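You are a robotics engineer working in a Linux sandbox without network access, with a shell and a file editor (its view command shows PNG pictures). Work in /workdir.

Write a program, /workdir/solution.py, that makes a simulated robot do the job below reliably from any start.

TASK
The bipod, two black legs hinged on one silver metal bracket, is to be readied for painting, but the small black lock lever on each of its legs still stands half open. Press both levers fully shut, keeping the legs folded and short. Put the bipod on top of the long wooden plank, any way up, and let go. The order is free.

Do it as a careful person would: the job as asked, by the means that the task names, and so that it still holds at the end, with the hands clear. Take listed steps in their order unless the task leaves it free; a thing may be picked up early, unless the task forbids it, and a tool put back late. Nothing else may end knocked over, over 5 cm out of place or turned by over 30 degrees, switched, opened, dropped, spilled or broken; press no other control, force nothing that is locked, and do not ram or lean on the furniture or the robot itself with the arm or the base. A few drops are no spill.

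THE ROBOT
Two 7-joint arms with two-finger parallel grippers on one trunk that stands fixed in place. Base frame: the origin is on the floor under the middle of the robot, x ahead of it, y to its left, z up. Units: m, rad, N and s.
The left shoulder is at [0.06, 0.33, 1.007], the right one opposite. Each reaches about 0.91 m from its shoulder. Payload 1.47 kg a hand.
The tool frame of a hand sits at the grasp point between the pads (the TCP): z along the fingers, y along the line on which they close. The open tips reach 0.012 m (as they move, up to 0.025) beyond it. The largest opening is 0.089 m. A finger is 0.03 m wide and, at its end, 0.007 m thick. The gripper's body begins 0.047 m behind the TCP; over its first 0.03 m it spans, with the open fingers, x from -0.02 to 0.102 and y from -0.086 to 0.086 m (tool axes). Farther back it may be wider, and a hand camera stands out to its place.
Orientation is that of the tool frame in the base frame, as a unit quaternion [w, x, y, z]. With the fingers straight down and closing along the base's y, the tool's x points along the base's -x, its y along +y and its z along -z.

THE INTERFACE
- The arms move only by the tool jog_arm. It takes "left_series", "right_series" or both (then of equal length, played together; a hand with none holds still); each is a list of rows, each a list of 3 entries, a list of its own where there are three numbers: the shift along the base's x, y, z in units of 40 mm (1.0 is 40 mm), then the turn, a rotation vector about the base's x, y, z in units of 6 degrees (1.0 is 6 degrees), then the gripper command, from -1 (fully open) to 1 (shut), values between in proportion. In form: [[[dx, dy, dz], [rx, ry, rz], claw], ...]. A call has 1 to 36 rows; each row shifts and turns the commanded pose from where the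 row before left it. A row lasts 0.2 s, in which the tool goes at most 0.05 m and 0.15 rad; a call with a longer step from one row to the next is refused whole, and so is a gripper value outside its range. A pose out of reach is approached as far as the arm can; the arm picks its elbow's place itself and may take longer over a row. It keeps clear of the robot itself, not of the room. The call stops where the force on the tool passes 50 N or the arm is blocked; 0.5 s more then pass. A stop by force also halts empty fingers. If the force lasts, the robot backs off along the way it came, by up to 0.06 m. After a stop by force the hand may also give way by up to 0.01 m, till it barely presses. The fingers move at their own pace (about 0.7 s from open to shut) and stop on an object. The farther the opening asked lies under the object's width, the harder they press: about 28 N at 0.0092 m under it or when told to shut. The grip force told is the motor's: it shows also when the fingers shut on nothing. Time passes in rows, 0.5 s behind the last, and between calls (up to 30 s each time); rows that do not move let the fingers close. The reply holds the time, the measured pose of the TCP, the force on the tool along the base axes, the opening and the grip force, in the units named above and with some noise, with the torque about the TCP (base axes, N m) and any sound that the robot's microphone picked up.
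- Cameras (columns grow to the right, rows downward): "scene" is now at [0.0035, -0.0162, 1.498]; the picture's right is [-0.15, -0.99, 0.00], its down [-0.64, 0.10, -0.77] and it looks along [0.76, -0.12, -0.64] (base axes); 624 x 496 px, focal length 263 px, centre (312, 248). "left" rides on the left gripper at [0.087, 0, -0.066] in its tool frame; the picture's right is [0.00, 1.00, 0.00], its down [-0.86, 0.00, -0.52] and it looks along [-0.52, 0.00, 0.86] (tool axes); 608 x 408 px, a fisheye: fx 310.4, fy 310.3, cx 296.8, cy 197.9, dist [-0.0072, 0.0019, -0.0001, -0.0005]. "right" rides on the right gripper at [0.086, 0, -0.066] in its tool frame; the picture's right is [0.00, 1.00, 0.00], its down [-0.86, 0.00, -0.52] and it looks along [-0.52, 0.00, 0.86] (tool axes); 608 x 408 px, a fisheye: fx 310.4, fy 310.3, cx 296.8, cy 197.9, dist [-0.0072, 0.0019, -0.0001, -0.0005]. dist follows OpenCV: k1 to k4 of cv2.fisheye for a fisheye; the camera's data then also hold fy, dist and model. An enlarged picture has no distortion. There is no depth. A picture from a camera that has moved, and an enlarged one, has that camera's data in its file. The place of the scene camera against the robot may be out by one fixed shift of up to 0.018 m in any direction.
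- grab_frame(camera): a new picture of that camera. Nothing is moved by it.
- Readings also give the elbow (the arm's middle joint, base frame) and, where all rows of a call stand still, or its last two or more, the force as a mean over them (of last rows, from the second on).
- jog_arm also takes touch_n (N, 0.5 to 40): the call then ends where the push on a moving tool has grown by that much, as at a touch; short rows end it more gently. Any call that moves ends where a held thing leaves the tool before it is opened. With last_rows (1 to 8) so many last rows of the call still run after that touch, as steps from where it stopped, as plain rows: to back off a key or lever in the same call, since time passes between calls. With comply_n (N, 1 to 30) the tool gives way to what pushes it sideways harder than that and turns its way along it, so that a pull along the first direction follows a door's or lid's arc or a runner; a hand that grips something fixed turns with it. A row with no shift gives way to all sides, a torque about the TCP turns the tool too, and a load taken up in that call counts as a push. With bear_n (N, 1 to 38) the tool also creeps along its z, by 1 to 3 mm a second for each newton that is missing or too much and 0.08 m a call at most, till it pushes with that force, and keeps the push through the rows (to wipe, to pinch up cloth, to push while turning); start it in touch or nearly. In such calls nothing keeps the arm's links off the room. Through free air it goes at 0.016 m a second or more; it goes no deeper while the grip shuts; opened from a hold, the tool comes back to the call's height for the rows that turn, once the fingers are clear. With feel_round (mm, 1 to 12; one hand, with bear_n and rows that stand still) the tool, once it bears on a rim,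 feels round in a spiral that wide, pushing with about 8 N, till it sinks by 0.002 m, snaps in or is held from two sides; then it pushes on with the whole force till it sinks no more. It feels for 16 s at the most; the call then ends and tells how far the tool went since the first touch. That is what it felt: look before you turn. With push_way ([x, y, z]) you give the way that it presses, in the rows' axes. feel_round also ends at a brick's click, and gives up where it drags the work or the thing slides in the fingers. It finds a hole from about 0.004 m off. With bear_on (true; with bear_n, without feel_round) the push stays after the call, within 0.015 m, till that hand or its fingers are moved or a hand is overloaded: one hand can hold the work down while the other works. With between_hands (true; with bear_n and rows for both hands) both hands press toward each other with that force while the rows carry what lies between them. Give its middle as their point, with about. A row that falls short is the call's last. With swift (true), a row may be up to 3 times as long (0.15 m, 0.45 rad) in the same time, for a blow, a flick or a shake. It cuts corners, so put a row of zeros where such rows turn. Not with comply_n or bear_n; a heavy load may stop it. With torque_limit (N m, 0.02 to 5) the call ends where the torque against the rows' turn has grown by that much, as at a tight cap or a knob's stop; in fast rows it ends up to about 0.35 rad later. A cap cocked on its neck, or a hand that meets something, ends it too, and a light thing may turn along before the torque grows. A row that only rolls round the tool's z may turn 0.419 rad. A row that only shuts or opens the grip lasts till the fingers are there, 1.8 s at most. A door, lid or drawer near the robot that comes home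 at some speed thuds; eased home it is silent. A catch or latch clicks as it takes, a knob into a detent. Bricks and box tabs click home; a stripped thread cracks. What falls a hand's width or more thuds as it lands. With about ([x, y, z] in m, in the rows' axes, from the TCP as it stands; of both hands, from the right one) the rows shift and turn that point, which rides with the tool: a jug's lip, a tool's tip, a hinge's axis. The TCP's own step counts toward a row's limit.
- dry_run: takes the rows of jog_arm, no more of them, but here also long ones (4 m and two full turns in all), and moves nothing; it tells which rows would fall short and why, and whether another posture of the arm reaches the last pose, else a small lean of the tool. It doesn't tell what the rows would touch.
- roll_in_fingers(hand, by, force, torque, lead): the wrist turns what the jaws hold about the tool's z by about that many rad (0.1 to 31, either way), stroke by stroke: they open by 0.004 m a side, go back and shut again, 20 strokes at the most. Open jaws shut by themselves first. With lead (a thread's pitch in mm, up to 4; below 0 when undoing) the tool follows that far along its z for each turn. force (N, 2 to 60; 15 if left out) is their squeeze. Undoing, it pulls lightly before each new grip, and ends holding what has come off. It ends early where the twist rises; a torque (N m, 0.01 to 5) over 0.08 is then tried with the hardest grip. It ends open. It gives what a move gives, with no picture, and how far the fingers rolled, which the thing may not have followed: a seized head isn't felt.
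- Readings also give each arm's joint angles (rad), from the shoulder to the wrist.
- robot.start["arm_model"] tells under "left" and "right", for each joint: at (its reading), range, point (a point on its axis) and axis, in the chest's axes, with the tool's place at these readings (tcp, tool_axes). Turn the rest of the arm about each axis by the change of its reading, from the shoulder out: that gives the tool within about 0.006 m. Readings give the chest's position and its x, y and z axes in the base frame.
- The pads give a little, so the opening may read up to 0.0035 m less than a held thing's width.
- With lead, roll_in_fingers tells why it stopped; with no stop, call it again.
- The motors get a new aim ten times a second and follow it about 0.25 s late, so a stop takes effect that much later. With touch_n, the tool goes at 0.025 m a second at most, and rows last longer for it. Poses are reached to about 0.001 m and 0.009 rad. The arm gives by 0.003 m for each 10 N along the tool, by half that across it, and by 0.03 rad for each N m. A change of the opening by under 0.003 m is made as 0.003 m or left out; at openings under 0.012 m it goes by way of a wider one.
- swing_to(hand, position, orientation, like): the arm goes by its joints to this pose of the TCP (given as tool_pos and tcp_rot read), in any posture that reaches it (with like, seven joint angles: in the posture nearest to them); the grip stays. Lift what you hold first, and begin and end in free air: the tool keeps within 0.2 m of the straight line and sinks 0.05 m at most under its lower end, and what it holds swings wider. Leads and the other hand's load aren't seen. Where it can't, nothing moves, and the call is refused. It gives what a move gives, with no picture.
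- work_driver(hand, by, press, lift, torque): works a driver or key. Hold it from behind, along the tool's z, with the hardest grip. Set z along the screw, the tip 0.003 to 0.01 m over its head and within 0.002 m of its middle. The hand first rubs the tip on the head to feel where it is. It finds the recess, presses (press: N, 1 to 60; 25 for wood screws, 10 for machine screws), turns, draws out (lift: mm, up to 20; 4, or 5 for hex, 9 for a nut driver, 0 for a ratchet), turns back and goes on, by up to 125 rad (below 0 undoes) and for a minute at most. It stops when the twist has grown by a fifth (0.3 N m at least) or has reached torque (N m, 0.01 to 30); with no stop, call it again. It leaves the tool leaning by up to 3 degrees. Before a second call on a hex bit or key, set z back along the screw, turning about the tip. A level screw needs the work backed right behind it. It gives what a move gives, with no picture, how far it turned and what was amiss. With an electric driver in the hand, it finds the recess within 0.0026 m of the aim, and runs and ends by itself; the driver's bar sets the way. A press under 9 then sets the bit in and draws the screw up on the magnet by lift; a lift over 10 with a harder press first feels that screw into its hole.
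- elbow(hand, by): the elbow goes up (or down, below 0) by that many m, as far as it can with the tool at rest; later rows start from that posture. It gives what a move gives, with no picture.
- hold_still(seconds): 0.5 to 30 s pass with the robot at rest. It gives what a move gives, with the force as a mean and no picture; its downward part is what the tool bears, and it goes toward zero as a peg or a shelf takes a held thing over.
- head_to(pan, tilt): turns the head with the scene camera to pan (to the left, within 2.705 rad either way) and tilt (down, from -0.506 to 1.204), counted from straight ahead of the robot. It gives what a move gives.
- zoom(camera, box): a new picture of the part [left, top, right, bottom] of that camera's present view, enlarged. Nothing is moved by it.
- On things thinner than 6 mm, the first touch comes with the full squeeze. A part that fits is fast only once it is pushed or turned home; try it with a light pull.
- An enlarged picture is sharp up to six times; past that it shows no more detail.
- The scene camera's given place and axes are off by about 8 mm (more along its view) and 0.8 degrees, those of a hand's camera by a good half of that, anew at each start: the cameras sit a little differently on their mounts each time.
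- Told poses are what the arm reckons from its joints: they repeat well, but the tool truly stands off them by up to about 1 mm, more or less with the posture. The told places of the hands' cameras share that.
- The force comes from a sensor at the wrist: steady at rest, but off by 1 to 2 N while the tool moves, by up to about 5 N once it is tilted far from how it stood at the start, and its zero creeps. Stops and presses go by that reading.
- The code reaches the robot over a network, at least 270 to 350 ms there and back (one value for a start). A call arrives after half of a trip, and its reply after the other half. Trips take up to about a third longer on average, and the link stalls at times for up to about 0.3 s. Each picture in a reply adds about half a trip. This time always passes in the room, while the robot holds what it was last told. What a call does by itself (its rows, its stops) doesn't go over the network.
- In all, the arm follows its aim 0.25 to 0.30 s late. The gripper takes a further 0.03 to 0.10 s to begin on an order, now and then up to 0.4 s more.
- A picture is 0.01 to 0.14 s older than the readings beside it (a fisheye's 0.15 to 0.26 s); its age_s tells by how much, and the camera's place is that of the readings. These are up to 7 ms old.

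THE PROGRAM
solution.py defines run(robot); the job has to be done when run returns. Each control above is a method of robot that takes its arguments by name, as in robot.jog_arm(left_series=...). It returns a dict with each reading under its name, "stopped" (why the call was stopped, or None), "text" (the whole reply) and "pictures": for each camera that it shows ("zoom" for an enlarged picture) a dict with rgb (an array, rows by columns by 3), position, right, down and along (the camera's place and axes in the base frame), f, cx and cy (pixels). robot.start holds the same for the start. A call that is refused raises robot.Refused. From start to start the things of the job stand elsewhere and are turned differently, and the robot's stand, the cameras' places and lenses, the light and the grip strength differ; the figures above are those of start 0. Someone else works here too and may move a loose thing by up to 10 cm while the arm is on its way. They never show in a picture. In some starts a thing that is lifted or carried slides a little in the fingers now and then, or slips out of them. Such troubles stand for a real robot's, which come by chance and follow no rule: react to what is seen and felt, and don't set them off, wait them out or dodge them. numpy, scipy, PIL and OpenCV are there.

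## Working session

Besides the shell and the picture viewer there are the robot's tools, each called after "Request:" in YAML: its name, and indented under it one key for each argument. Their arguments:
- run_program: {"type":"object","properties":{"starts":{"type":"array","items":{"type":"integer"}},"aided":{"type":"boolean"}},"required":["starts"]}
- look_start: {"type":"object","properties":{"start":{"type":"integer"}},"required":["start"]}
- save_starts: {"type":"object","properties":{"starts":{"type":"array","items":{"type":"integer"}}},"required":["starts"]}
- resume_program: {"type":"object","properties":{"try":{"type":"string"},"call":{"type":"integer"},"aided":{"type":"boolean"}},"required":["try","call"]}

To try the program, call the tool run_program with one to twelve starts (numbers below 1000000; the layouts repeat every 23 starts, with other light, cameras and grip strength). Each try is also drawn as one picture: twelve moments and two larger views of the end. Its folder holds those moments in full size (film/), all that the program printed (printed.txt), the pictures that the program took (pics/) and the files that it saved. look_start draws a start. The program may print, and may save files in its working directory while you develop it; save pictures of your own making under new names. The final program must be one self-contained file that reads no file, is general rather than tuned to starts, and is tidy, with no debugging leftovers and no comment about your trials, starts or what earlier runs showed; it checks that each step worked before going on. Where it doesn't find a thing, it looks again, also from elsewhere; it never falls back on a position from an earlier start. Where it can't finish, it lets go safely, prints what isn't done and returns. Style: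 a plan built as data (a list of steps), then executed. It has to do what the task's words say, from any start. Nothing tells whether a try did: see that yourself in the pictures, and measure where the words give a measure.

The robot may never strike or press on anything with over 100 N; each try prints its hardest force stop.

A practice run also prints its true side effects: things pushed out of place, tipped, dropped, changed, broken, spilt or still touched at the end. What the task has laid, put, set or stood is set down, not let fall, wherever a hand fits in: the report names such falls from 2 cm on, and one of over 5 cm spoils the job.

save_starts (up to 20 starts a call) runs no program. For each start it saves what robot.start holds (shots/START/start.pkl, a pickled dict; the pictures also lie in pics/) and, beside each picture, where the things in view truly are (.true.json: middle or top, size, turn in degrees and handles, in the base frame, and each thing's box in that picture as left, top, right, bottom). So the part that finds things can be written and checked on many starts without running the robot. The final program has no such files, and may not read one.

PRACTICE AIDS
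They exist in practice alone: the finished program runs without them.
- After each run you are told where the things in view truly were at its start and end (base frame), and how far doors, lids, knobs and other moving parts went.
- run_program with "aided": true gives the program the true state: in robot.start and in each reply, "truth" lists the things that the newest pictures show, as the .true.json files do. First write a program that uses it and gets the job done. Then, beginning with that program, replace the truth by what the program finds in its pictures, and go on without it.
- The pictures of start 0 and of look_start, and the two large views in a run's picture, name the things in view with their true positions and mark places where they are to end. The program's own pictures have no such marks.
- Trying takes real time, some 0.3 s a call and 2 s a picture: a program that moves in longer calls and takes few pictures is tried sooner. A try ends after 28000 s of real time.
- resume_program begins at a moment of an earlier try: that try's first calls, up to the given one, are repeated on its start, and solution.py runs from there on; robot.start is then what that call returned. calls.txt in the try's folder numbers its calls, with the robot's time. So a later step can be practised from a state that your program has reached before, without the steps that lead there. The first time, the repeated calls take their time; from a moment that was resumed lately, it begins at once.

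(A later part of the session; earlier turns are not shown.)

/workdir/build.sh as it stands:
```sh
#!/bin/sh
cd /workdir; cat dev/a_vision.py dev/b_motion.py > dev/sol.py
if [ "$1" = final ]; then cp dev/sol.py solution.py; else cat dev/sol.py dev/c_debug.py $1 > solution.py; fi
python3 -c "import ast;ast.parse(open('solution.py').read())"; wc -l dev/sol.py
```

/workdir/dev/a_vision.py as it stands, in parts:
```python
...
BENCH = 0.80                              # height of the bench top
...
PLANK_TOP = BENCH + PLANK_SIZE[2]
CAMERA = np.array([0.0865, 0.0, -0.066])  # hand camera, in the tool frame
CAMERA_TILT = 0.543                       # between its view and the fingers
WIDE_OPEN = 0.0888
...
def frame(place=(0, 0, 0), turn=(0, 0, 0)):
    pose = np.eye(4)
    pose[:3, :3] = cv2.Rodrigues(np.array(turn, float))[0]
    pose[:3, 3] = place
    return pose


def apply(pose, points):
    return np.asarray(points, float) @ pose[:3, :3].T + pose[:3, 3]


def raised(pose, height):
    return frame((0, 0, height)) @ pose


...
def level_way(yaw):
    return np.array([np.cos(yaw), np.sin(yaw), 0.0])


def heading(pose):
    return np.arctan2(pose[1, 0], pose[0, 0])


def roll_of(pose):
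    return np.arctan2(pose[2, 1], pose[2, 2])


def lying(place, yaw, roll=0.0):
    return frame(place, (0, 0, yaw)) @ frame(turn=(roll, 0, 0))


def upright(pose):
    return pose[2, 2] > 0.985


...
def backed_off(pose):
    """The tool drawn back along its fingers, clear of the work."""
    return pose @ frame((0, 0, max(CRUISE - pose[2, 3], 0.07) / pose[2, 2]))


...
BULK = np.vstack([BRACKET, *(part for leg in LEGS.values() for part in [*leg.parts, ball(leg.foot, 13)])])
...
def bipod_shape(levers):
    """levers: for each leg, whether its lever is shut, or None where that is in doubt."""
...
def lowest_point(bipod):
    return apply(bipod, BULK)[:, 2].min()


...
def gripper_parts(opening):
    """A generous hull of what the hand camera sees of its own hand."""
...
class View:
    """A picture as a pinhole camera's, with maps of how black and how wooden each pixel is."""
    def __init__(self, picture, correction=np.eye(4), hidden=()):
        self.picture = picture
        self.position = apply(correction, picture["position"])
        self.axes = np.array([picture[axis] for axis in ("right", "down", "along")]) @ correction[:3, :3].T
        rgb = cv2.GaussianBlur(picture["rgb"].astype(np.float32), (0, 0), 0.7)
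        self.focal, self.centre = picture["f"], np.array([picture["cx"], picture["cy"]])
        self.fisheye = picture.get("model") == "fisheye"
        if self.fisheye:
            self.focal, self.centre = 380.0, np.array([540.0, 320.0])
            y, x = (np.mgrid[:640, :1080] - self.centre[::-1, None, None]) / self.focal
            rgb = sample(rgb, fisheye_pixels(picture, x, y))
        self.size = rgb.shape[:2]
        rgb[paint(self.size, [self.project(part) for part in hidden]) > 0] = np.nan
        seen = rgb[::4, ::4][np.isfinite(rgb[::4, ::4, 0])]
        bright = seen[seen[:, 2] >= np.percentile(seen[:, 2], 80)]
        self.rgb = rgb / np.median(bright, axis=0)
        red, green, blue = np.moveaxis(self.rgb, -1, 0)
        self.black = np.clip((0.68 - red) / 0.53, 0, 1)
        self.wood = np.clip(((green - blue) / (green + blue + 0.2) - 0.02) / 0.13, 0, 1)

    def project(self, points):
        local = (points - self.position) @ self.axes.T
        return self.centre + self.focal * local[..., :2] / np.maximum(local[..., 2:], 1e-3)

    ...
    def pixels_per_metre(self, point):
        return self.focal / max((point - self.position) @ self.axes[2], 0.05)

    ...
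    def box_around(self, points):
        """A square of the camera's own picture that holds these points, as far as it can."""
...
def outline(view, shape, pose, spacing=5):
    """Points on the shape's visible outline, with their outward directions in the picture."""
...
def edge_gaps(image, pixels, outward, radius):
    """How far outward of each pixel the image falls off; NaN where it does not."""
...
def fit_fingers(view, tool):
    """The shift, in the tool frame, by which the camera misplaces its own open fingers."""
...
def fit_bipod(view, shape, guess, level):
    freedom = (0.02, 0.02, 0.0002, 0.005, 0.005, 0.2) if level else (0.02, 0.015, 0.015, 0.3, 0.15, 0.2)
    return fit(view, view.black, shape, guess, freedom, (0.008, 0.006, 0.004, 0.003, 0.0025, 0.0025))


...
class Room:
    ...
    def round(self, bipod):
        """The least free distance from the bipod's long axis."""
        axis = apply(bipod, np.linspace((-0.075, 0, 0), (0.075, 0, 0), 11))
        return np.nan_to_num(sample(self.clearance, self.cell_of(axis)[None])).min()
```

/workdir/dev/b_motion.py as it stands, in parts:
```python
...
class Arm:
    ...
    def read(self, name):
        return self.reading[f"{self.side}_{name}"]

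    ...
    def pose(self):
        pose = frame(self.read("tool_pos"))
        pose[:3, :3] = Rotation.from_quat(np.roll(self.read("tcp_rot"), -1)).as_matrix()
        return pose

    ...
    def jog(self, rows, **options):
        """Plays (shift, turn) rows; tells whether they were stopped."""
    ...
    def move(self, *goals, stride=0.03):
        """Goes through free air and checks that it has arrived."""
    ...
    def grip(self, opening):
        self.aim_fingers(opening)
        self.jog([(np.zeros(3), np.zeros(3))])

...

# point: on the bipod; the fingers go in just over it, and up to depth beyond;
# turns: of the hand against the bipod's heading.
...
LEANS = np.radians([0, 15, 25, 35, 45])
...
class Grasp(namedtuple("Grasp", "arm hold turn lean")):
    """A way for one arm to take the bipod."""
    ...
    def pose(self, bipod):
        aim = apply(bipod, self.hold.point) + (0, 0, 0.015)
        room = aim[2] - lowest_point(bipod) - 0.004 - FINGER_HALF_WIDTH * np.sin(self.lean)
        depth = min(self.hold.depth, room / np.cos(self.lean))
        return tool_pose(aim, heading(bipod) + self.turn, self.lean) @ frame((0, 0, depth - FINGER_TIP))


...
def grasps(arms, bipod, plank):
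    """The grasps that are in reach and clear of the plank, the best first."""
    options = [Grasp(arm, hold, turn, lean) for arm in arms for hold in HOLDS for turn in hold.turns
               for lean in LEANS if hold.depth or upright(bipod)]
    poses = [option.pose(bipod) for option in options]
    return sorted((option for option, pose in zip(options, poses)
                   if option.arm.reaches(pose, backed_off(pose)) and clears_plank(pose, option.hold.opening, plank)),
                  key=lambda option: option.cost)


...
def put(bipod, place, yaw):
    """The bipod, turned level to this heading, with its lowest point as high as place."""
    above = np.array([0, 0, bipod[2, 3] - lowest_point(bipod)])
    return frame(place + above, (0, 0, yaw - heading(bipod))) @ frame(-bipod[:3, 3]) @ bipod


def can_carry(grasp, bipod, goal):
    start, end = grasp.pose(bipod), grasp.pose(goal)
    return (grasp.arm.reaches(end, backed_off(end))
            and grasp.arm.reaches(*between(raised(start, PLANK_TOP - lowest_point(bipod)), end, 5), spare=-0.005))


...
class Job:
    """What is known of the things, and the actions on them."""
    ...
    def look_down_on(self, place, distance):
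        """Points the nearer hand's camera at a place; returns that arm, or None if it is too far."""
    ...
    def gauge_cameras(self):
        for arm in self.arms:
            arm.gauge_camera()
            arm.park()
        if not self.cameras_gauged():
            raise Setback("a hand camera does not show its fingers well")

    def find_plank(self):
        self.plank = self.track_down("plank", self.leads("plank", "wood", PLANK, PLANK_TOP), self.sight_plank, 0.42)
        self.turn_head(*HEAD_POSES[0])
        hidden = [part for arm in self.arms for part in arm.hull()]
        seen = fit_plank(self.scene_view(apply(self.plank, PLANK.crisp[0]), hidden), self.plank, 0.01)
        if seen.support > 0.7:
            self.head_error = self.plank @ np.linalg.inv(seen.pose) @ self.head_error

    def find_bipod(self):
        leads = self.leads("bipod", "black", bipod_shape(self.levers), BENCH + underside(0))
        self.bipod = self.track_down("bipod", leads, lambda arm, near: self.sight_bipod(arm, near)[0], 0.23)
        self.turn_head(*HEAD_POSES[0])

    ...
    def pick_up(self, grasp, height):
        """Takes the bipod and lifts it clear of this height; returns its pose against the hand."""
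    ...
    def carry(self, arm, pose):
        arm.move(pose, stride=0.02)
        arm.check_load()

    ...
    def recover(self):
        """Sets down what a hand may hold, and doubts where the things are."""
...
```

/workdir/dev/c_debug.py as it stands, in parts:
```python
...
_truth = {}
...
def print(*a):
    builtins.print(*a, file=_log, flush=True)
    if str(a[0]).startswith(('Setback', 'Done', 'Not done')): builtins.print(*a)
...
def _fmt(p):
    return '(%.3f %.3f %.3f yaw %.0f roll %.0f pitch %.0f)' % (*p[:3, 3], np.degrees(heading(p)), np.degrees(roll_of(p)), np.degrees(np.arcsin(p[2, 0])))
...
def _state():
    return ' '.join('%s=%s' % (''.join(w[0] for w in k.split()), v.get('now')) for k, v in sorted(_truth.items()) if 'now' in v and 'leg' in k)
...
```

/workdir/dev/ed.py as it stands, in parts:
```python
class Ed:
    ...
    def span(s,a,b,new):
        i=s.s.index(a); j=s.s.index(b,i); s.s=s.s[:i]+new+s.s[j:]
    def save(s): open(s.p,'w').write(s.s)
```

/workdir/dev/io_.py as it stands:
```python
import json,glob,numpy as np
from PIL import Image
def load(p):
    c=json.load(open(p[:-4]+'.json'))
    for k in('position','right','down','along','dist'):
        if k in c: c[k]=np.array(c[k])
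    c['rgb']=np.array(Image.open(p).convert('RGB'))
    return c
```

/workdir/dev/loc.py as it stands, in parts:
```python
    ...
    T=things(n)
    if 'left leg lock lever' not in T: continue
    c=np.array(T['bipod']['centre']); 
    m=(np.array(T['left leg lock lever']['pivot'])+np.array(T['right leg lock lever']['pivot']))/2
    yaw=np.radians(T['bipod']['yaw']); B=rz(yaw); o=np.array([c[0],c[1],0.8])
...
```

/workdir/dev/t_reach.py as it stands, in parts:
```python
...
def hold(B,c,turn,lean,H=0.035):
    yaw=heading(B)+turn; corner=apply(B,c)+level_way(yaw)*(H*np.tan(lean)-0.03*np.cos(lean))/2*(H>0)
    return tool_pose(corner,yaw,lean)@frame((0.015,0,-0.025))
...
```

```bash
cd /workdir && sed -n '/Step: find the bipod/,$p' runs/008_start9/debug.txt | grep -E 'Step|Setback|fits|err|grasp|shift' | sed -e 's/lbl=.*//' | cut -c1-120 | head -70
```

```text
Step: find the bipod
   fits [0.77, 0.44, 0.36, 0.36, 0.33, 0.21] (0.697 0.071 0.815 yaw -43 roll -0 pitch -0)
   fits [0.78, 0.48, 0.43, 0.42, 0.42, 0.24] (0.696 0.071 0.815 yaw -44 roll -0 pitch -0)
  bipod err [ 0.6 -0.1  0. ] 0.4 tilt 0 
Step: shut the left lever
   fits [0.82, 0.44, 0.4, 0.36, 0.34, 0.34] (0.697 0.071 0.815 yaw -44 roll -0 pitch -0)
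   fits [0.78, 0.47, 0.44, 0.4, 0.37, 0.36] (0.697 0.071 0.815 yaw -44 roll -0 pitch -0)
  bipod err [ 0.6 -0.3  0. ] 0.3 tilt 0 
   fits [0.84, 0.46, 0.43, 0.39, 0.35, 0.1] (0.698 0.070 0.815 yaw -44 roll 0 pitch -0)
   fits [0.86, 0.56, 0.44, 0.38, 0.35, 0.06] (0.697 0.070 0.815 yaw -44 roll 1 pitch -0)
  bipod err [1.3 0.4 0.2] 0.2 tilt 0 
Step: shut the right lever
   fits [0.72, 0.46, 0.33, 0.31, 0.3, 0.29] (0.698 0.070 0.815 yaw -44 roll 0 pitch -0)
   fits [0.74, 0.42, 0.42, 0.42, 0.34, 0.34] (0.697 0.070 0.815 yaw -44 roll 0 pitch -0)
   fits [0.82, 0.71, 0.7, 0.7, 0.69, 0.63] (0.713 0.046 0.852 yaw 138 roll 126 pitch 20)
   fits [0.77, 0.74, 0.74, 0.71, 0.7, 0.69] (0.713 0.044 0.858 yaw 138 roll 122 pitch 21)
  bipod err [-112.6   -8.9   62.5] -178.1 tilt 0 
Setback: the bipod is no longer where it was
Step: find the plank
   fits [1.0, 1.0, 0.8, 0.8] (0.567 -0.320 0.838 yaw 67 roll 0 pitch 0)
Step: find the bipod
   fits [0.8, 0.37, 0.34, 0.34, 0.29, 0.21] (0.698 0.071 0.815 yaw -44 roll 0 pitch -0)
   fits [0.82, 0.52, 0.43, 0.42, 0.36, 0.32] (0.697 0.070 0.815 yaw -44 roll 0 pitch -0)
  bipod err [0.7 0.5 0. ] 0.2 tilt 0 
Step: shut the right lever
   fits [0.72, 0.46, 0.35, 0.34, 0.32, 0.26] (0.698 0.070 0.815 yaw -44 roll 0 pitch -0)
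   fits [0.75, 0.4, 0.4, 0.39, 0.35, 0.32] (0.698 0.070 0.815 yaw -44 roll 1 pitch -0)
   fits [0.82, 0.72, 0.72, 0.72, 0.7, 0.64] (0.713 0.045 0.852 yaw 139 roll 125 pitch 20)
   fits [0.74, 0.73, 0.73, 0.69, 0.68, 0.67] (0.713 0.044 0.858 yaw 138 roll 121 pitch 21)
  bipod err [-112.5   -9.6   63. ] -177.8 tilt 0 
Setback: the bipod is no longer where it was
Step: find the plank
   fits [1.0, 1.0, 0.79, 0.79] (0.567 -0.320 0.838 yaw 67 roll 0 pitch 0)
Step: find the bipod
   fits [0.84, 0.34, 0.32, 0.32, 0.26, 0.23] (0.698 0.071 0.815 yaw -44 roll 0 pitch -0)
   fits [0.83, 0.5, 0.46, 0.44, 0.36, 0.27] (0.697 0.070 0.815 yaw -44 roll 0 pitch -0)
  bipod err [0.8 0.7 0. ] 0.2 tilt 0 
Step: shut the right lever
   fits [0.74, 0.46, 0.34, 0.34, 0.34, 0.29] (0.698 0.070 0.815 yaw -44 roll 0 pitch -0)
   fits [0.73, 0.42, 0.41, 0.4, 0.37, 0.32] (0.697 0.070 0.815 yaw -44 roll 1 pitch -0)
   fits [0.79, 0.73, 0.73, 0.7, 0.69, 0.67] (0.713 0.045 0.855 yaw 138 roll 123 pitch 19)
   fits [0.78, 0.75, 0.74, 0.71, 0.68, 0.68] (0.713 0.044 0.858 yaw 138 roll 122 pitch 21)
  bipod err [-112.4   -9.3   63.6] -178.1 tilt 0 
Setback: the bipod is no longer where it was
Step: find the plank
   fits [1.0, 1.0, 0.8, 0.8] (0.567 -0.320 0.838 yaw 67 roll 0 pitch 0)
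Step: find the bipod
   fits [0.83, 0.38, 0.36, 0.35, 0.33, 0.31] (0.698 0.071 0.815 yaw -44 roll 0 pitch -0)
   fits [0.83, 0.53, 0.46, 0.44, 0.36, 0.29] (0.697 0.070 0.815 yaw -44 roll 0 pitch -0)
  bipod err [0.8 0.7 0. ] 0.2 tilt 0 
Step: shut the right lever
   fits [0.73, 0.45, 0.37, 0.36, 0.29, 0.29] (0.698 0.070 0.815 yaw -44 roll 0 pitch -0)
   fits [0.74, 0.42, 0.39, 0.39, 0.38, 0.35] (0.698 0.070 0.815 yaw -44 roll 0 pitch -0)
   fits [0.84, 0.75, 0.75, 0.72, 0.69, 0.65] (0.714 0.045 0.852 yaw 138 roll 126 pitch 20)
   fits [0.77, 0.75, 0.74, 0.71, 0.69, 0.68] (0.713 0.045 0.857 yaw 138 roll 123 pitch 21)
  bipod err [-111.8   -8.7   63.5] -178.1 tilt 0 
Setback: the bipod is no longer where it was
Step: find the plank
   fits [1.0, 1.0, 0.78, 0.78] (0.567 -0.319 0.838 yaw 67 roll 0 pitch 0)
Step: find the bipod
   fits [0.87, 0.37, 0.36, 0.31, 0.3, 0.28] (0.698 0.071 0.815 yaw -44 roll 0 pitch -0)
   fits [0.83, 0.52, 0.45, 0.42, 0.38, 0.33] (0.697 0.070 0.815 yaw -44 roll 0 pitch -0)
  bipod err [0.8 0.5 0. ] 0.2 tilt 0 
Step: shut the right lever
   fits [0.73, 0.45, 0.34, 0.33, 0.32, 0.3] (0.698 0.070 0.815 yaw -44 roll 0 pitch -0)
   fits [0.76, 0.41, 0.41, 0.37, 0.35, 0.34] (0.698 0.070 0.815 yaw -44 roll 1 pitch -0)
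  bipod err [1.6 0.3 0.2] 0.2 tilt 0 
   fits [0.81, 0.45, 0.42, 0.35, 0.35, 0.28] (0.698 0.070 0.815 yaw -44 roll -0 pitch -0)
   fits [0.78, 0.49, 0.46, 0.45, 0.4, 0.38] (0.698 0.070 0.815 yaw -44 roll -0 pitch 0)
  bipod err [1.3 0.  0.1] -0.3 tilt 0 
```

```bash
cd /workdir && grep fingers runs/008_start7/debug.txt runs/008_start9/debug.txt; cat > dev/corpus.py <<'E'
import sys,re; sys.path.insert(0,'/workdir/dev'); sys.path.insert(0,'/workdir')
from io_ import *
import os
def calls(run): return open(f'runs/{run}/calls.txt').read().split('\n')
E
head -30 runs/008_start7/calls.txt | cut -c1-150; ls runs/008_start7/pics | grep png | tr '\n' ' '; cat runs/008_start7/pics/053_zoom.json 2>/dev/null | head -c 700
```

```text
runs/008_start7/debug.txt:  fingers 0.99 [ 5.9  4.1 -3.9]
runs/008_start7/debug.txt:  fingers 0.99 [ 0.4 -1.9  0.9]
runs/008_start9/debug.txt:  fingers 0.99 [ 1.6 -1.7  5.1]
runs/008_start9/debug.txt:  fingers 0.90 [ 2.2 -0.7 -1.9]
1 0.9 s jog_arm
2 1.3 s zoom
3 4.9 s swing_to
4 6.0 s jog_arm
5 6.4 s zoom
6 10.3 s swing_to
7 11.8 s head_to
8 12.1 s grab_frame
9 12.6 s zoom
10 17.7 s jog_arm
11 18.1 s grab_frame
12 18.7 s grab_frame
13 19.1 s zoom
14 22.0 s swing_to
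15 22.3 s grab_frame
16 22.9 s zoom
17 28.7 s jog_arm
18 29.1 s grab_frame
19 29.8 s zoom
20 32.7 s jog_arm
21 33.0 s grab_frame
22 36.6 s jog_arm
23 36.9 s grab_frame
24 37.6 s zoom
25 39.2 s jog_arm
26 44.3 s jog_arm
27 46.3 s jog_arm
28 47.6 s jog_arm
29 50.5 s jog_arm
30 53.5 s jog_arm
000_left.png 000_right.png 000_scene.png 002_zoom.png 006_zoom.png 010_scene.png 011_zoom.png 014_right.png 015_scene.png 016_zoom.png 018_scene.png 019_zoom.png 022_left.png 023_zoom.png 025_left.png 028_left.png 029_zoom.png 042_left.png 043_zoom.png 046_left.png 047_zoom.png 048_zoom.png 057_left.png 058_zoom.png 059_zoom.png 062_left.png 063_zoom.png 064_zoom.png 065_zoom.png 074_left.png 075_zoom.png 076_zoom.png 081_left.png 082_zoom.png 090_scene.png 091_zoom.png 100_right.png 101_scene.png 102_zoom.png 104_right.png 105_zoom.png 
```

```bash
cd /workdir && cat > dev/corpus.py <<'E'
"""Rebuilds the hand-camera views of earlier runs."""
import sys,re,pickle,os; sys.path.insert(0,'/workdir/dev'); sys.path.insert(0,'/workdir')
from io_ import *
from a_vision import *
def campose(c):
    P=np.eye(4); P[:3,:3]=np.array([c['right'],c['down'],c['along']]).T; P[:3,3]=c['position']; return P
MOUNT=frame(CAMERA); MOUNT[:3,:3]=np.array([[0,1,0],[-np.cos(CAMERA_TILT),0,-np.sin(CAMERA_TILT)],[-np.sin(CAMERA_TILT),0,np.cos(CAMERA_TILT)]]).T
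def sightings(run):
    cache=f'/workdir/cache/{run}.pkl'
    if os.path.exists(cache): return pickle.load(open(cache,'rb'))
    fs=sorted(glob.glob(f'/workdir/runs/{run}/pics/*.png')); err={}; out=[]
    zs=[f for f in fs if 'zoom' in f][:2]
    for side,z in zip(('left','right'),zs):
        tool=campose(load(f'/workdir/runs/{run}/pics/000_{side}.png'))@np.linalg.inv(MOUNT)
        err[side]=fit_fingers(View(load(z)),tool).pose
    for i,f in enumerate(fs):
        side=f[:-4].split('_')[-1]
        if side in err and '000_' not in f and i+1<len(fs) and 'zoom' in fs[i+1]:
            tool=campose(load(f))@np.linalg.inv(MOUNT); k=i+1; z=[]
            while k<len(fs) and 'zoom' in fs[k]: z.append(fs[k]); k+=1
            out.append(dict(run=run,wide=f,zooms=z,tool=tool,corr=tool@np.linalg.inv(tool@err[side]),tag=run[4:].replace('start','')+':'+f.split('/')[-1][:3]))
    os.makedirs('/workdir/cache',exist_ok=True); pickle.dump(out,open(cache,'wb')); return out
def view(s,f): return View(load(f),s['corr'],[apply(s['tool'],p) for p in gripper_parts(WIDE_OPEN)])
def draw(v,shape,P,scale=1.5,slack=0.00125,image=None):
    im=cv2.resize(np.nan_to_num(v.rgb*220,nan=60).clip(0,255).astype(np.uint8),None,fx=scale,fy=scale,interpolation=cv2.INTER_CUBIC)
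    pts,o=outline(v,shape,P); q=v.project(apply(P,pts)); lim=max(1.2,slack*v.pixels_per_metre(P[:3,3])); g=edge_gaps(v.black,q,o,int(lim)+3)
    for p,ok in zip((q+0.5)*scale-0.5,np.abs(g)<lim): cv2.circle(im,tuple(np.round(p*16).astype(int)),28,(0,220,0) if ok else (255,0,0),-1,cv2.LINE_AA,4)
    a=(v.project(apply(P,BULK))+0.5)*scale; lo=np.maximum(a.min(0).astype(int)-10,0); hi=a.max(0).astype(int)+10
    return im[lo[1]:hi[1],lo[0]:hi[0]]
def tile(ims,cols,size=(800,500)):
    out=[]
    for im in ims:
        s=min(size[0]/im.shape[1],size[1]/im.shape[0]); im=cv2.resize(im,None,fx=s,fy=s,interpolation=cv2.INTER_AREA if s<1 else cv2.INTER_CUBIC)
        c=np.zeros((size[1],size[0],3),np.uint8); c[:min(im.shape[0],size[1]),:min(im.shape[1],size[0])]=im[:size[1],:size[0]]; out.append(c)
    while len(out)%cols: out.append(out[0]*0)
    return np.vstack([np.hstack(out[i:i+cols]) for i in range(0,len(out),cols)])
E
python3 - <<'E'
import sys; sys.path.insert(0,'dev'); from corpus import *
ims=[]
for run,k,B,lv in (('008_start7','062',lying((0.777,0.311,0.815),np.radians(-132.5)),dict(left=True,right=False)),('008_start9',3,lying((0.697,0.070,0.815),np.radians(-44)),dict(left=True,right=False)),('008_start9',0,lying((0.697,0.070,0.815),np.radians(-44)),dict(left=False,right=False))):
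    S=sightings(run); s=S[k] if isinstance(k,int) else [x for x in S if x['tag'].endswith(k)][0]
    v=view(s,s['zooms'][0]); f=fit_bipod(v,bipod_shape(lv),B,True); print(s['tag'],f.support,v.size,v.pixels_per_metre(B[:3,3])); ims.append(draw(v,bipod_shape(lv),f.pose,2))
Image.fromarray(tile(ims,3,(600,750))).save('pics/a.png')
E
```

```text
7:062 0.7222222222222222 (608, 608) 1991.3301632612452
9:042 0.7371134020618557 (608, 608) 2043.1857368610767
9:022 0.7772277227722773 (608, 608) 2248.6812539712114
```

View /workdir/pics/a.png

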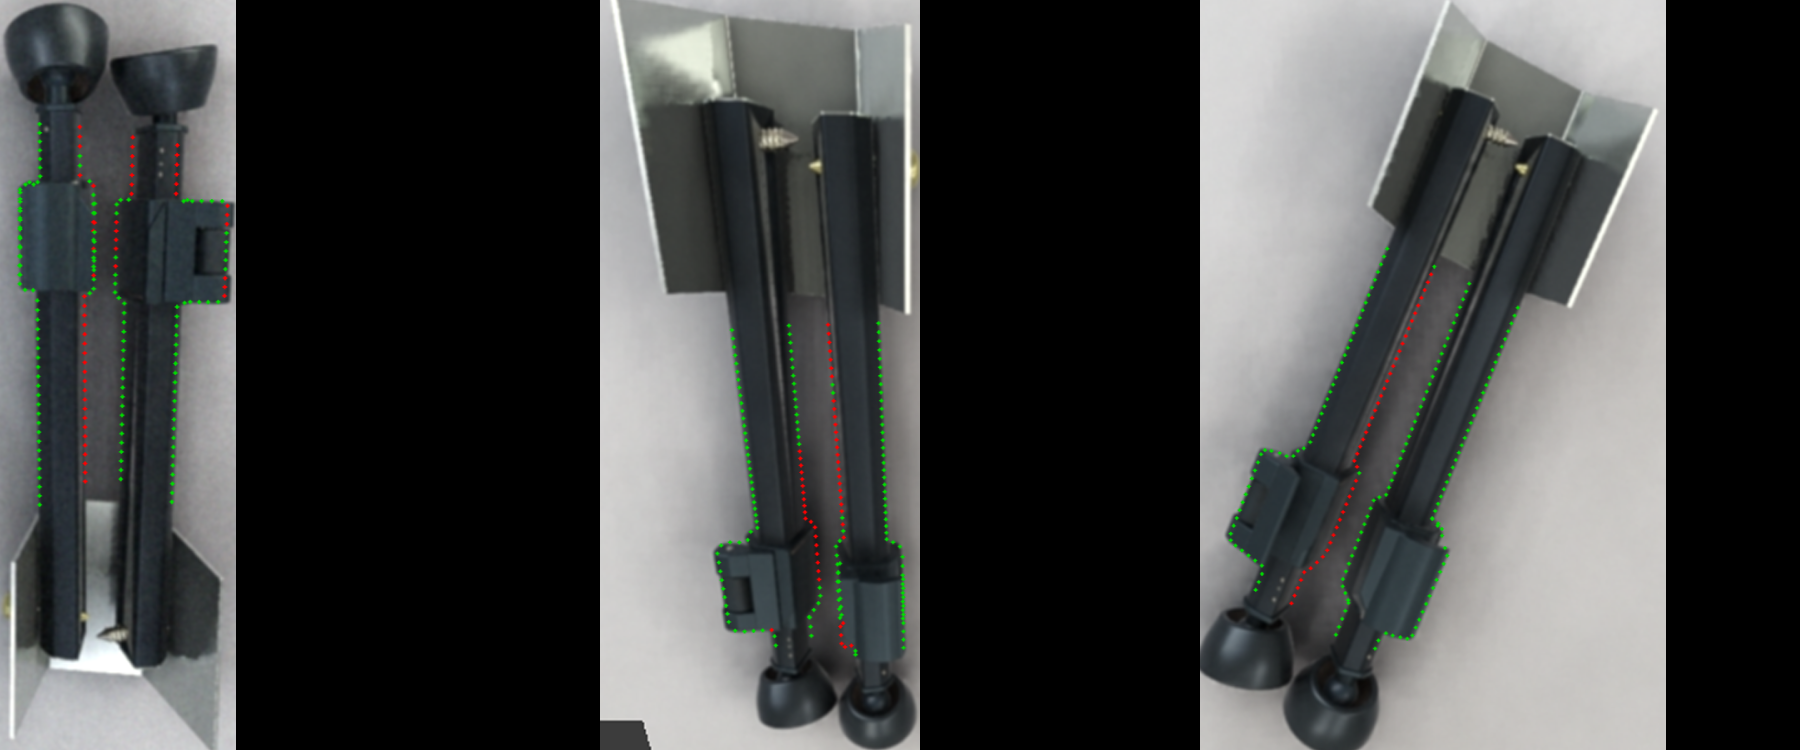

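```bash
cd /workdir && cat > dev/x_tumble.py <<'E'


# ======== experiment: tumble the bipod and look at it
import pickle
_B0 = lying((0.761, 0.29, 0.8), np.radians(25)) @ frame((-0.073, 0, 0.015))
_REF = {'left bipod leg': (0.76, 0.303, 0.815), 'right bipod leg': (0.765, 0.279, 0.815), 'left leg lock lever': (0.656, 0.27, 0.823),
        'right leg lock lever': (0.667, 0.235, 0.83), 'left swivel foot': (0.623, 0.242, 0.813), 'right swivel foot': (0.631, 0.214, 0.817), 'bipod': (0.761, 0.29, 0.82)}
def true_pose(t):
    names = [k for k in _REF if k in t]
    if len(names) < 4: return None
    a = apply(np.linalg.inv(_B0), [_REF[k] for k in names]); b = np.array([t[k].get('pivot', t[k]['centre']) for k in names])
    R = Rotation.align_vectors(b - b.mean(0), a - a.mean(0))[0].as_matrix(); P = np.eye(4); P[:3, :3] = R; P[:3, 3] = b.mean(0) - R @ a.mean(0)
    return P
_n = [0]
def record(job, arm):
    _truth.clear(); wide = arm.view(); P = true_pose(_truth)
    if P is None: print('no truth', list(_truth)); return None
    close = arm.view(wide.box_around(apply(P, BULK))); tool = arm.pose; _n[0] += 1
    pickle.dump(dict(wide=wide.picture, zoom=close.picture, tool=tool, corr=tool @ np.linalg.inv(tool @ arm.camera_error), pose=P, truth=dict(_truth), plank=job.plank), open('sight%02d.pkl' % _n[0], 'wb'))
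    print('  record', _n[0], _fmt(P), 'lowest %.3f' % lowest_point(P), _state()); job.bipod = P
    return wide
Job.confirm_bipod = record
def run(robot):
    job = Job(robot); job.gauge_cameras(); job.find_plank(); job.find_bipod(); job.shut_lever = None
    home = np.array([0.62, 0.27, BENCH]); plank = job.plank
    for kind, arg in TRICKS:
        try:
            if kind == 'roll':
                goal = put(job.bipod, home, 0.0)
                alt = put(job.bipod, home, np.pi)
            else:
                side = np.sign(apply(np.linalg.inv(plank), home)[1])
                goal = put(job.bipod, apply(plank, (arg[2], side * arg[0], 0.005)), heading(plank) + arg[1])
                alt = put(job.bipod, apply(plank, (arg[2], side * arg[0], 0.005)), heading(plank) + arg[1] + np.pi)
            grasp, goal = next((g, q) for g in grasps(job.arms, job.bipod, plank) for q in (goal, alt) if can_carry(g, job.bipod, q))
            in_hand = job.pick_up(grasp, PLANK_TOP); arm = grasp.arm
            job.carry(arm, raised(grasp.pose(goal), 0.07 if kind == 'roll' else 0.005))
            if kind == 'roll':
                n = int(abs(arg) / 8) + 1; axis = level_way(heading(goal)) * np.sign(goal[0, 0])
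                arm.jog([(np.zeros(3), axis * np.radians(arg) / n)] * n); arm.grip(0.08)
                arm.jog([(np.array([0, 0, 0.006]), -axis * np.radians(arg) / n)] * n)
            else:
                arm.grip(0.08)
            arm.loaded = False; arm.move(backed_off(arm.pose))
            arm = job.look_down_on(goal[:3, 3], 0.3); record(job, arm)
            arm = job.look_down_on(job.bipod[:3, 3], 0.23); record(job, arm)
        except (Setback, robot.Refused, StopIteration) as e:
            print('Setback', kind, arg, repr(e)); job.recover(); job.plank = plank
            arm = job.look_down_on(job.last_seen['bipod'], 0.3); record(job, arm)
            if job.bipod is None: return
E
(cat dev/x_tumble.py; echo "TRICKS=[('edge',(0.05,0,0)),('edge',(0.075,np.pi/2,0)),('roll',70),('roll',60),('edge',(0.052,0.3,0)),('roll',-70),('roll',-60),('roll',45)]") > dev/x.py; ./build.sh dev/x.py
```

```text
1036 dev/sol.py
```

Request:
run_program:
  starts: [4,29]
  aided: true

```text
start 4: the program ran to its end; ended at 73 s after 56 calls; force stops 0; side effects: none; picture: runs/009_start4/film.png
truly, at the start (base frame, m): left leg lock lever middle [0.826, 0.358, 0.825], turned to 45.0 degrees (shut 0.0, open 80.0); right leg lock lever middle [0.83, 0.399, 0.833], turned to 45.0 degrees (shut 0.0, open 80.0); bipod middle [0.722, 0.381, 0.82], turned -179.0 degrees; length of timber middle [0.674, -0.015, 0.819], turned -179.0 degrees; spare rubber foot middle [0.735, 0.525, 0.808], turned -50.0 degrees; spare rubber foot middle [0.75, 0.485, 0.808], turned -90.0 degrees; right bipod leg middle [0.792, 0.394, 0.817], turned to -0.1 degrees (shut 0.0, open 90.0); left bipod leg middle [0.788, 0.369, 0.814], turned to -0.1 degrees (shut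 0.0, open 90.0); marker pen middle [0.73, 0.67, 0.809], turned -78.0 degrees
truly, at the end (base frame, m): left leg lock lever middle [0.702, 0.078, 0.85], turned to 45.0 degrees (shut 0.0, open 80.0); right leg lock lever middle [0.706, 0.082, 0.811], turned to 45.0 degrees (shut 0.0, open 80.0); bipod middle [0.6, 0.058, 0.828], turned -171.0 degrees; length of timber middle [0.674, -0.015, 0.819], turned -179.0 degrees; spare rubber foot middle [0.75, 0.485, 0.808], turned -90.0 degrees; spare rubber foot middle [0.735, 0.525, 0.808], turned -50.0 degrees; front wing of the bright blank middle [0.845, 0.572, 0.801], turned to -0.0 degrees (shut 0.0, open 75.0); backing block middle [1.01, 0.35, 0.811], turned -90.0 degrees; bright aluminium blank middle [0.88, 0.58, 0.801], turned -78.0 degrees; back wing of the bright blank middle [0.915, 0.587, 0.801], turned to -0.0 degrees (shut 0.0, open 75.0); left swivel foot middle [0.749, 0.071, 0.841], turned to -17.7 degrees (shut -32.0, open 32.0); spare screw middle [1.076, 0.448, 0.807], turned 78.0 degrees; marker pen middle [0.73, 0.67, 0.809], turned -78.0 degrees; front wing of the tarnished blank middle [0.814, 0.669, 0.801], turned to -0.0 degrees (shut 0.0, open 75.0); tarnished aluminium blank middle [0.85, 0.665, 0.801], turned -96.0 degrees; back wing of the tarnished blank middle [0.886, 0.661, 0.801], turned to -0.0 degrees (shut 0.0, open 75.0)
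truly, parts that move: left leg lock lever turns from 0 (shut) to 80 (open) degrees: 45 at the start, 45 to 45 on the way, 45 at the end; right leg lock lever turns from 0 (shut) to 80 (open) degrees: 45 at the start, 45 to 45 on the way, 45 at the end; right bipod leg turns from 0 (shut) to 90 (open) degrees: -0.1 at the start, -3 to -0.1 on the way, -3 at the end; left bipod leg turns from 0 (shut) to 90 (open) degrees: -0.1 at the start, -3 to -0.1 on the way, -2.5 at the end; gold pivot screw turns from 0 (shut) to 1720 (open) degrees: -0 at the start, -0 to -0 on the way, -0 at the end; silver pivot screw turns from 0 (shut) to 1720 (open) degrees: 1620 at the start, 1620 to 1620 on the way, 1620 at the end; left inner leg tube slides from 0 (shut) to 85 (open) mm: -0 at the start, -0 to 0.3 on the way, 0.3 at the end; lock-on button slides from 0 (shut) to 3 (open) mm: -0 at the start, -0 to -0 on the way, -0 at the end
Setback edge (0.075, 1.5707963267948966, 0) StopIteration()
Setback roll 70 StopIteration()
Setback roll 60 StopIteration()
Setback edge (0.052, 0.3, 0) StopIteration()
Setback roll -70 StopIteration()
Setback roll -60 StopIteration()
Setback roll 45 StopIteration()

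start 29: the program ran to its end; ended at 80 s after 56 calls; force stops 0; side effects: none; picture: runs/009_start29/film.png
truly, at the start (base frame, m): left leg lock lever middle [0.757, 0.14, 0.825], turned to 45.0 degrees (shut 0.0, open 80.0); right leg lock lever middle [0.789, 0.115, 0.833], turned to 45.0 degrees (shut 0.0, open 80.0); bipod middle [0.832, 0.216, 0.82], turned 58.0 degrees; length of timber middle [0.654, -0.008, 0.819], turned -20.0 degrees; left swivel foot middle [0.742, 0.096, 0.813], turned to -7.7 degrees (shut -32.0, open 32.0)
truly, at the end (base frame, m): left leg lock lever middle [0.71, 0.043, 0.855], turned to 45.0 degrees (shut 0.0, open 80.0); right leg lock lever middle [0.72, 0.054, 0.818], turned to 45.0 degrees (shut 0.0, open 80.0); bipod middle [0.614, 0.081, 0.83], turned 159.0 degrees; length of timber middle [0.654, -0.008, 0.819], turned -20.0 degrees; left inner leg tube middle [0.68, 0.046, 0.84], slid to 0.0001 (shut 0.0, open 0.085); left bipod leg middle [0.672, 0.049, 0.841], turned to -0.4 degrees (shut 0.0, open 90.0); left swivel foot middle [0.75, 0.018, 0.842], turned to -9.6 degrees (shut -32.0, open 32.0); right inner leg tube middle [0.687, 0.05, 0.817], slid to 0.0 (shut 0.0, open 0.085); right bipod leg middle [0.679, 0.054, 0.817], turned to -2.6 degrees (shut 0.0, open 90.0); right ball joint middle [0.752, 0.023, 0.816], turned to 2.0 degrees (shut -30.0, open 30.0); right swivel foot middle [0.755, 0.02, 0.815], turned to 26.8 degrees (shut -32.0, open 32.0); silver pivot screw middle [0.607, 0.074, 0.841], turned to 1620.0 degrees (shut 0.0, open 1720.0); silver screw point middle [0.609, 0.081, 0.829], slid to 0.0063 (shut 0.0, open 0.007); gold screw point middle [0.614, 0.079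, 0.823], slid to 0.0 (shut 0.0, open 0.007); spare rubber foot middle [0.8, 0.435, 0.808], turned -90.0 degrees; spare rubber foot middle [0.785, 0.475, 0.808], turned -50.0 degrees
truly, parts that move: left leg lock lever turns from 0 (shut) to 80 (open) degrees: 45 at the start, 45 to 45 on the way, 45 at the end; right leg lock lever turns from 0 (shut) to 80 (open) degrees: 45 at the start, 45 to 45 on the way, 45 at the end; left swivel foot turns from -32 (shut) to 32 (open) degrees: -7.7 at the start, -9.6 to -7.4 on the way, -9.6 at the end; vice screw bar turns from 0 (shut) to 200 (open) degrees: 0 at the start, 0 to 0 on the way, 0 at the end; right swivel foot turns from -32 (shut) to 32 (open) degrees: 26.5 at the start, 26.5 to 26.8 on the way, 26.8 at the end; right inner leg tube slides from 0 (shut) to 85 (open) mm: -0 at the start, -0 to -0 on the way, 0 at the end; left inner leg tube slides from 0 (shut) to 85 (open) mm: -0 at the start, -0 to 0.1 on the way, 0.1 at the end; right bipod leg turns from 0 (shut) to 90 (open) degrees: -0.1 at the start, -2.6 to -0.1 on the way, -2.6 at the end
Setback edge (0.075, 1.5707963267948966, 0) StopIteration()
Setback roll 70 StopIteration()
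Setback roll 60 StopIteration()
Setback edge (0.052, 0.3, 0) StopIteration()
Setback roll -70 StopIteration()
Setback roll -60 StopIteration()
Setback roll 45 StopIteration()
```

```bash
cd /workdir && grep record runs/009_start*/debug.txt | cut -c1-140 | awk 'NR<=5 || (NR>=12 && NR<=16)'; python3 - <<'E'
import pickle,numpy as np; from PIL import Image
ims=[]
for r in ('009_start4','009_start29'):
    s=pickle.load(open(f'runs/{r}/sight03.pkl','rb')); ims.append(s['zoom']['rgb'])
Image.fromarray(np.hstack(ims)).save('pics/a.png')
E
```

```text
runs/009_start29/debug.txt:  record 1 (0.794 0.154 0.815 yaw 59 roll -0 pitch 0) lowest 0.800 lbl=-0.1 lilt=-0.0 llll=45.0 rbl=-0.1 rilt=-0.
runs/009_start29/debug.txt:  record 2 (0.680 0.049 0.829 yaw 158 roll 78 pitch -0) lowest 0.802 lbl=-0.4 lilt=0.0001 llll=45.0 rbl=-2.6 rilt
runs/009_start29/debug.txt:  record 3 (0.680 0.049 0.829 yaw 158 roll 78 pitch -0) lowest 0.802 lbl=-0.4 lilt=0.0001 llll=45.0 rbl=-2.6 rilt
runs/009_start29/debug.txt:  record 4 (0.680 0.049 0.829 yaw 158 roll 78 pitch -0) lowest 0.802 lbl=-0.4 lilt=0.0001 llll=45.0 rbl=-2.6 rilt
runs/009_start29/debug.txt:  record 5 (0.680 0.049 0.829 yaw 158 roll 78 pitch -0) lowest 0.802 lbl=-0.4 lilt=0.0001 llll=45.0 rbl=-2.6 rilt
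runs/009_start4/debug.txt:  record 2 (0.673 0.062 0.828 yaw -173 roll 94 pitch 0) lowest 0.800 lbl=-2.5 lilt=0.0003 llll=45.0 rbl=-3.0 rilt=
runs/009_start4/debug.txt:  record 3 (0.673 0.062 0.828 yaw -173 roll 94 pitch 0) lowest 0.800 lbl=-2.5 lilt=0.0003 llll=45.0 rbl=-3.0 rilt=
runs/009_start4/debug.txt:  record 4 (0.673 0.062 0.827 yaw -173 roll 93 pitch 1) lowest 0.799 llll=45.0 rlll=45.0
runs/009_start4/debug.txt:  record 5 (0.673 0.062 0.827 yaw -173 roll 93 pitch 1) lowest 0.799 llll=45.0 rlll=45.0
runs/009_start4/debug.txt:  record 6 (0.673 0.062 0.827 yaw -173 roll 93 pitch 1) lowest 0.799 llll=45.0 rlll=45.0
```

View /workdir/pics/a.png

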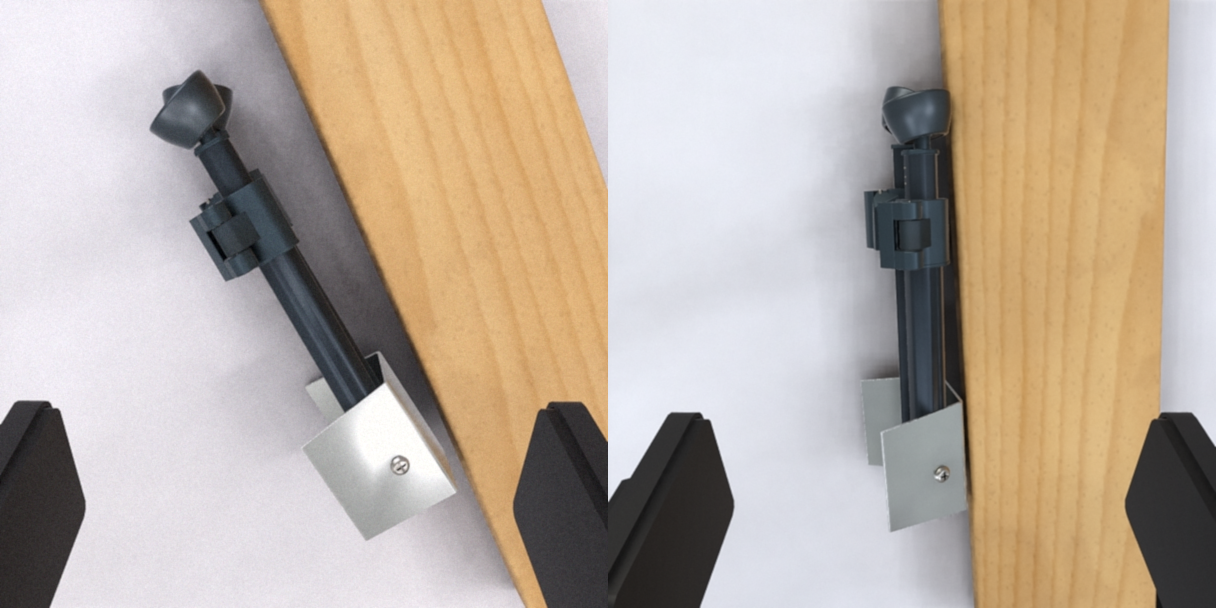

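```bash
cd /workdir && python3 - <<'E'
import sys; sys.path.insert(0,'dev'); from ed import Ed
e=Ed('dev/b_motion.py')
e.span('# point: on the bipod; the fingers','LEANS =','''# faces: one of them has to be up; point: on the bipod, the fingers go in just over it and up to
# depth beyond; turns: of the hand against the bipod's heading.
Hold = namedtuple("Hold", "faces point depth turns opening cost")
FACES = ("top", "left", "base", "right")
FLAT, ON_EDGE, ALONG = FACES[::2], FACES[1::2], (0, np.pi)
HOLDS = [
    Hold(FLAT, (0.013, 0, 0), 0.032, ALONG, 0.056, 0.0),                  # across the legs
    Hold(ON_EDGE, (0.013, 0, 0), 0.032, ALONG, 0.04, 0.0),
    Hold(FACES, (0.013, 0, 0), 0.02, ALONG, 0.056, 1.4),
    Hold(("top",), (0.067, 0.02, -0.002), 0, (-np.pi / 2,), 0.07, 1.5),   # a wing, edge to edge
    Hold(("top",), (0.067, -0.02, -0.002), 0, (np.pi / 2,), 0.07, 1.5),
    Hold(FACES, (0.067, 0, 0), 0.032, ALONG, 0.076, 2.0),                 # across the bracket
    Hold(FACES, (-0.033, 0, 0), 0.032, ALONG, 0.076, 3.0),                # across the collars
    Hold(ON_EDGE, (-0.033, 0, 0.003), 0.001, ALONG, 0.055, 4.0),          # the upper collar
]
''')
e.span('    options = [Grasp(arm, hold','    poses = [option','''    face = FACES[round(roll_of(bipod) / (np.pi / 2)) % 4]
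    options = [Grasp(arm, hold, turn, lean) for arm, hold, lean in product(arms, HOLDS, LEANS)
               for turn in hold.turns if face in hold.faces and (turn in ALONG or upright(bipod))]
''')
e.save()
E
(cat dev/x_tumble.py; echo "TRICKS=[('edge',(0.05,0,0)),('edge',(0.075,np.pi/2,0)),('roll',70),('roll',60),('edge',(0.052,0.3,0)),('roll',-70),('roll',-60),('roll',45),('edge',(0.06,1.0,0)),('roll',-50)]") > dev/x.py; ./build.sh dev/x.py
```

```text
1042 dev/sol.py
```

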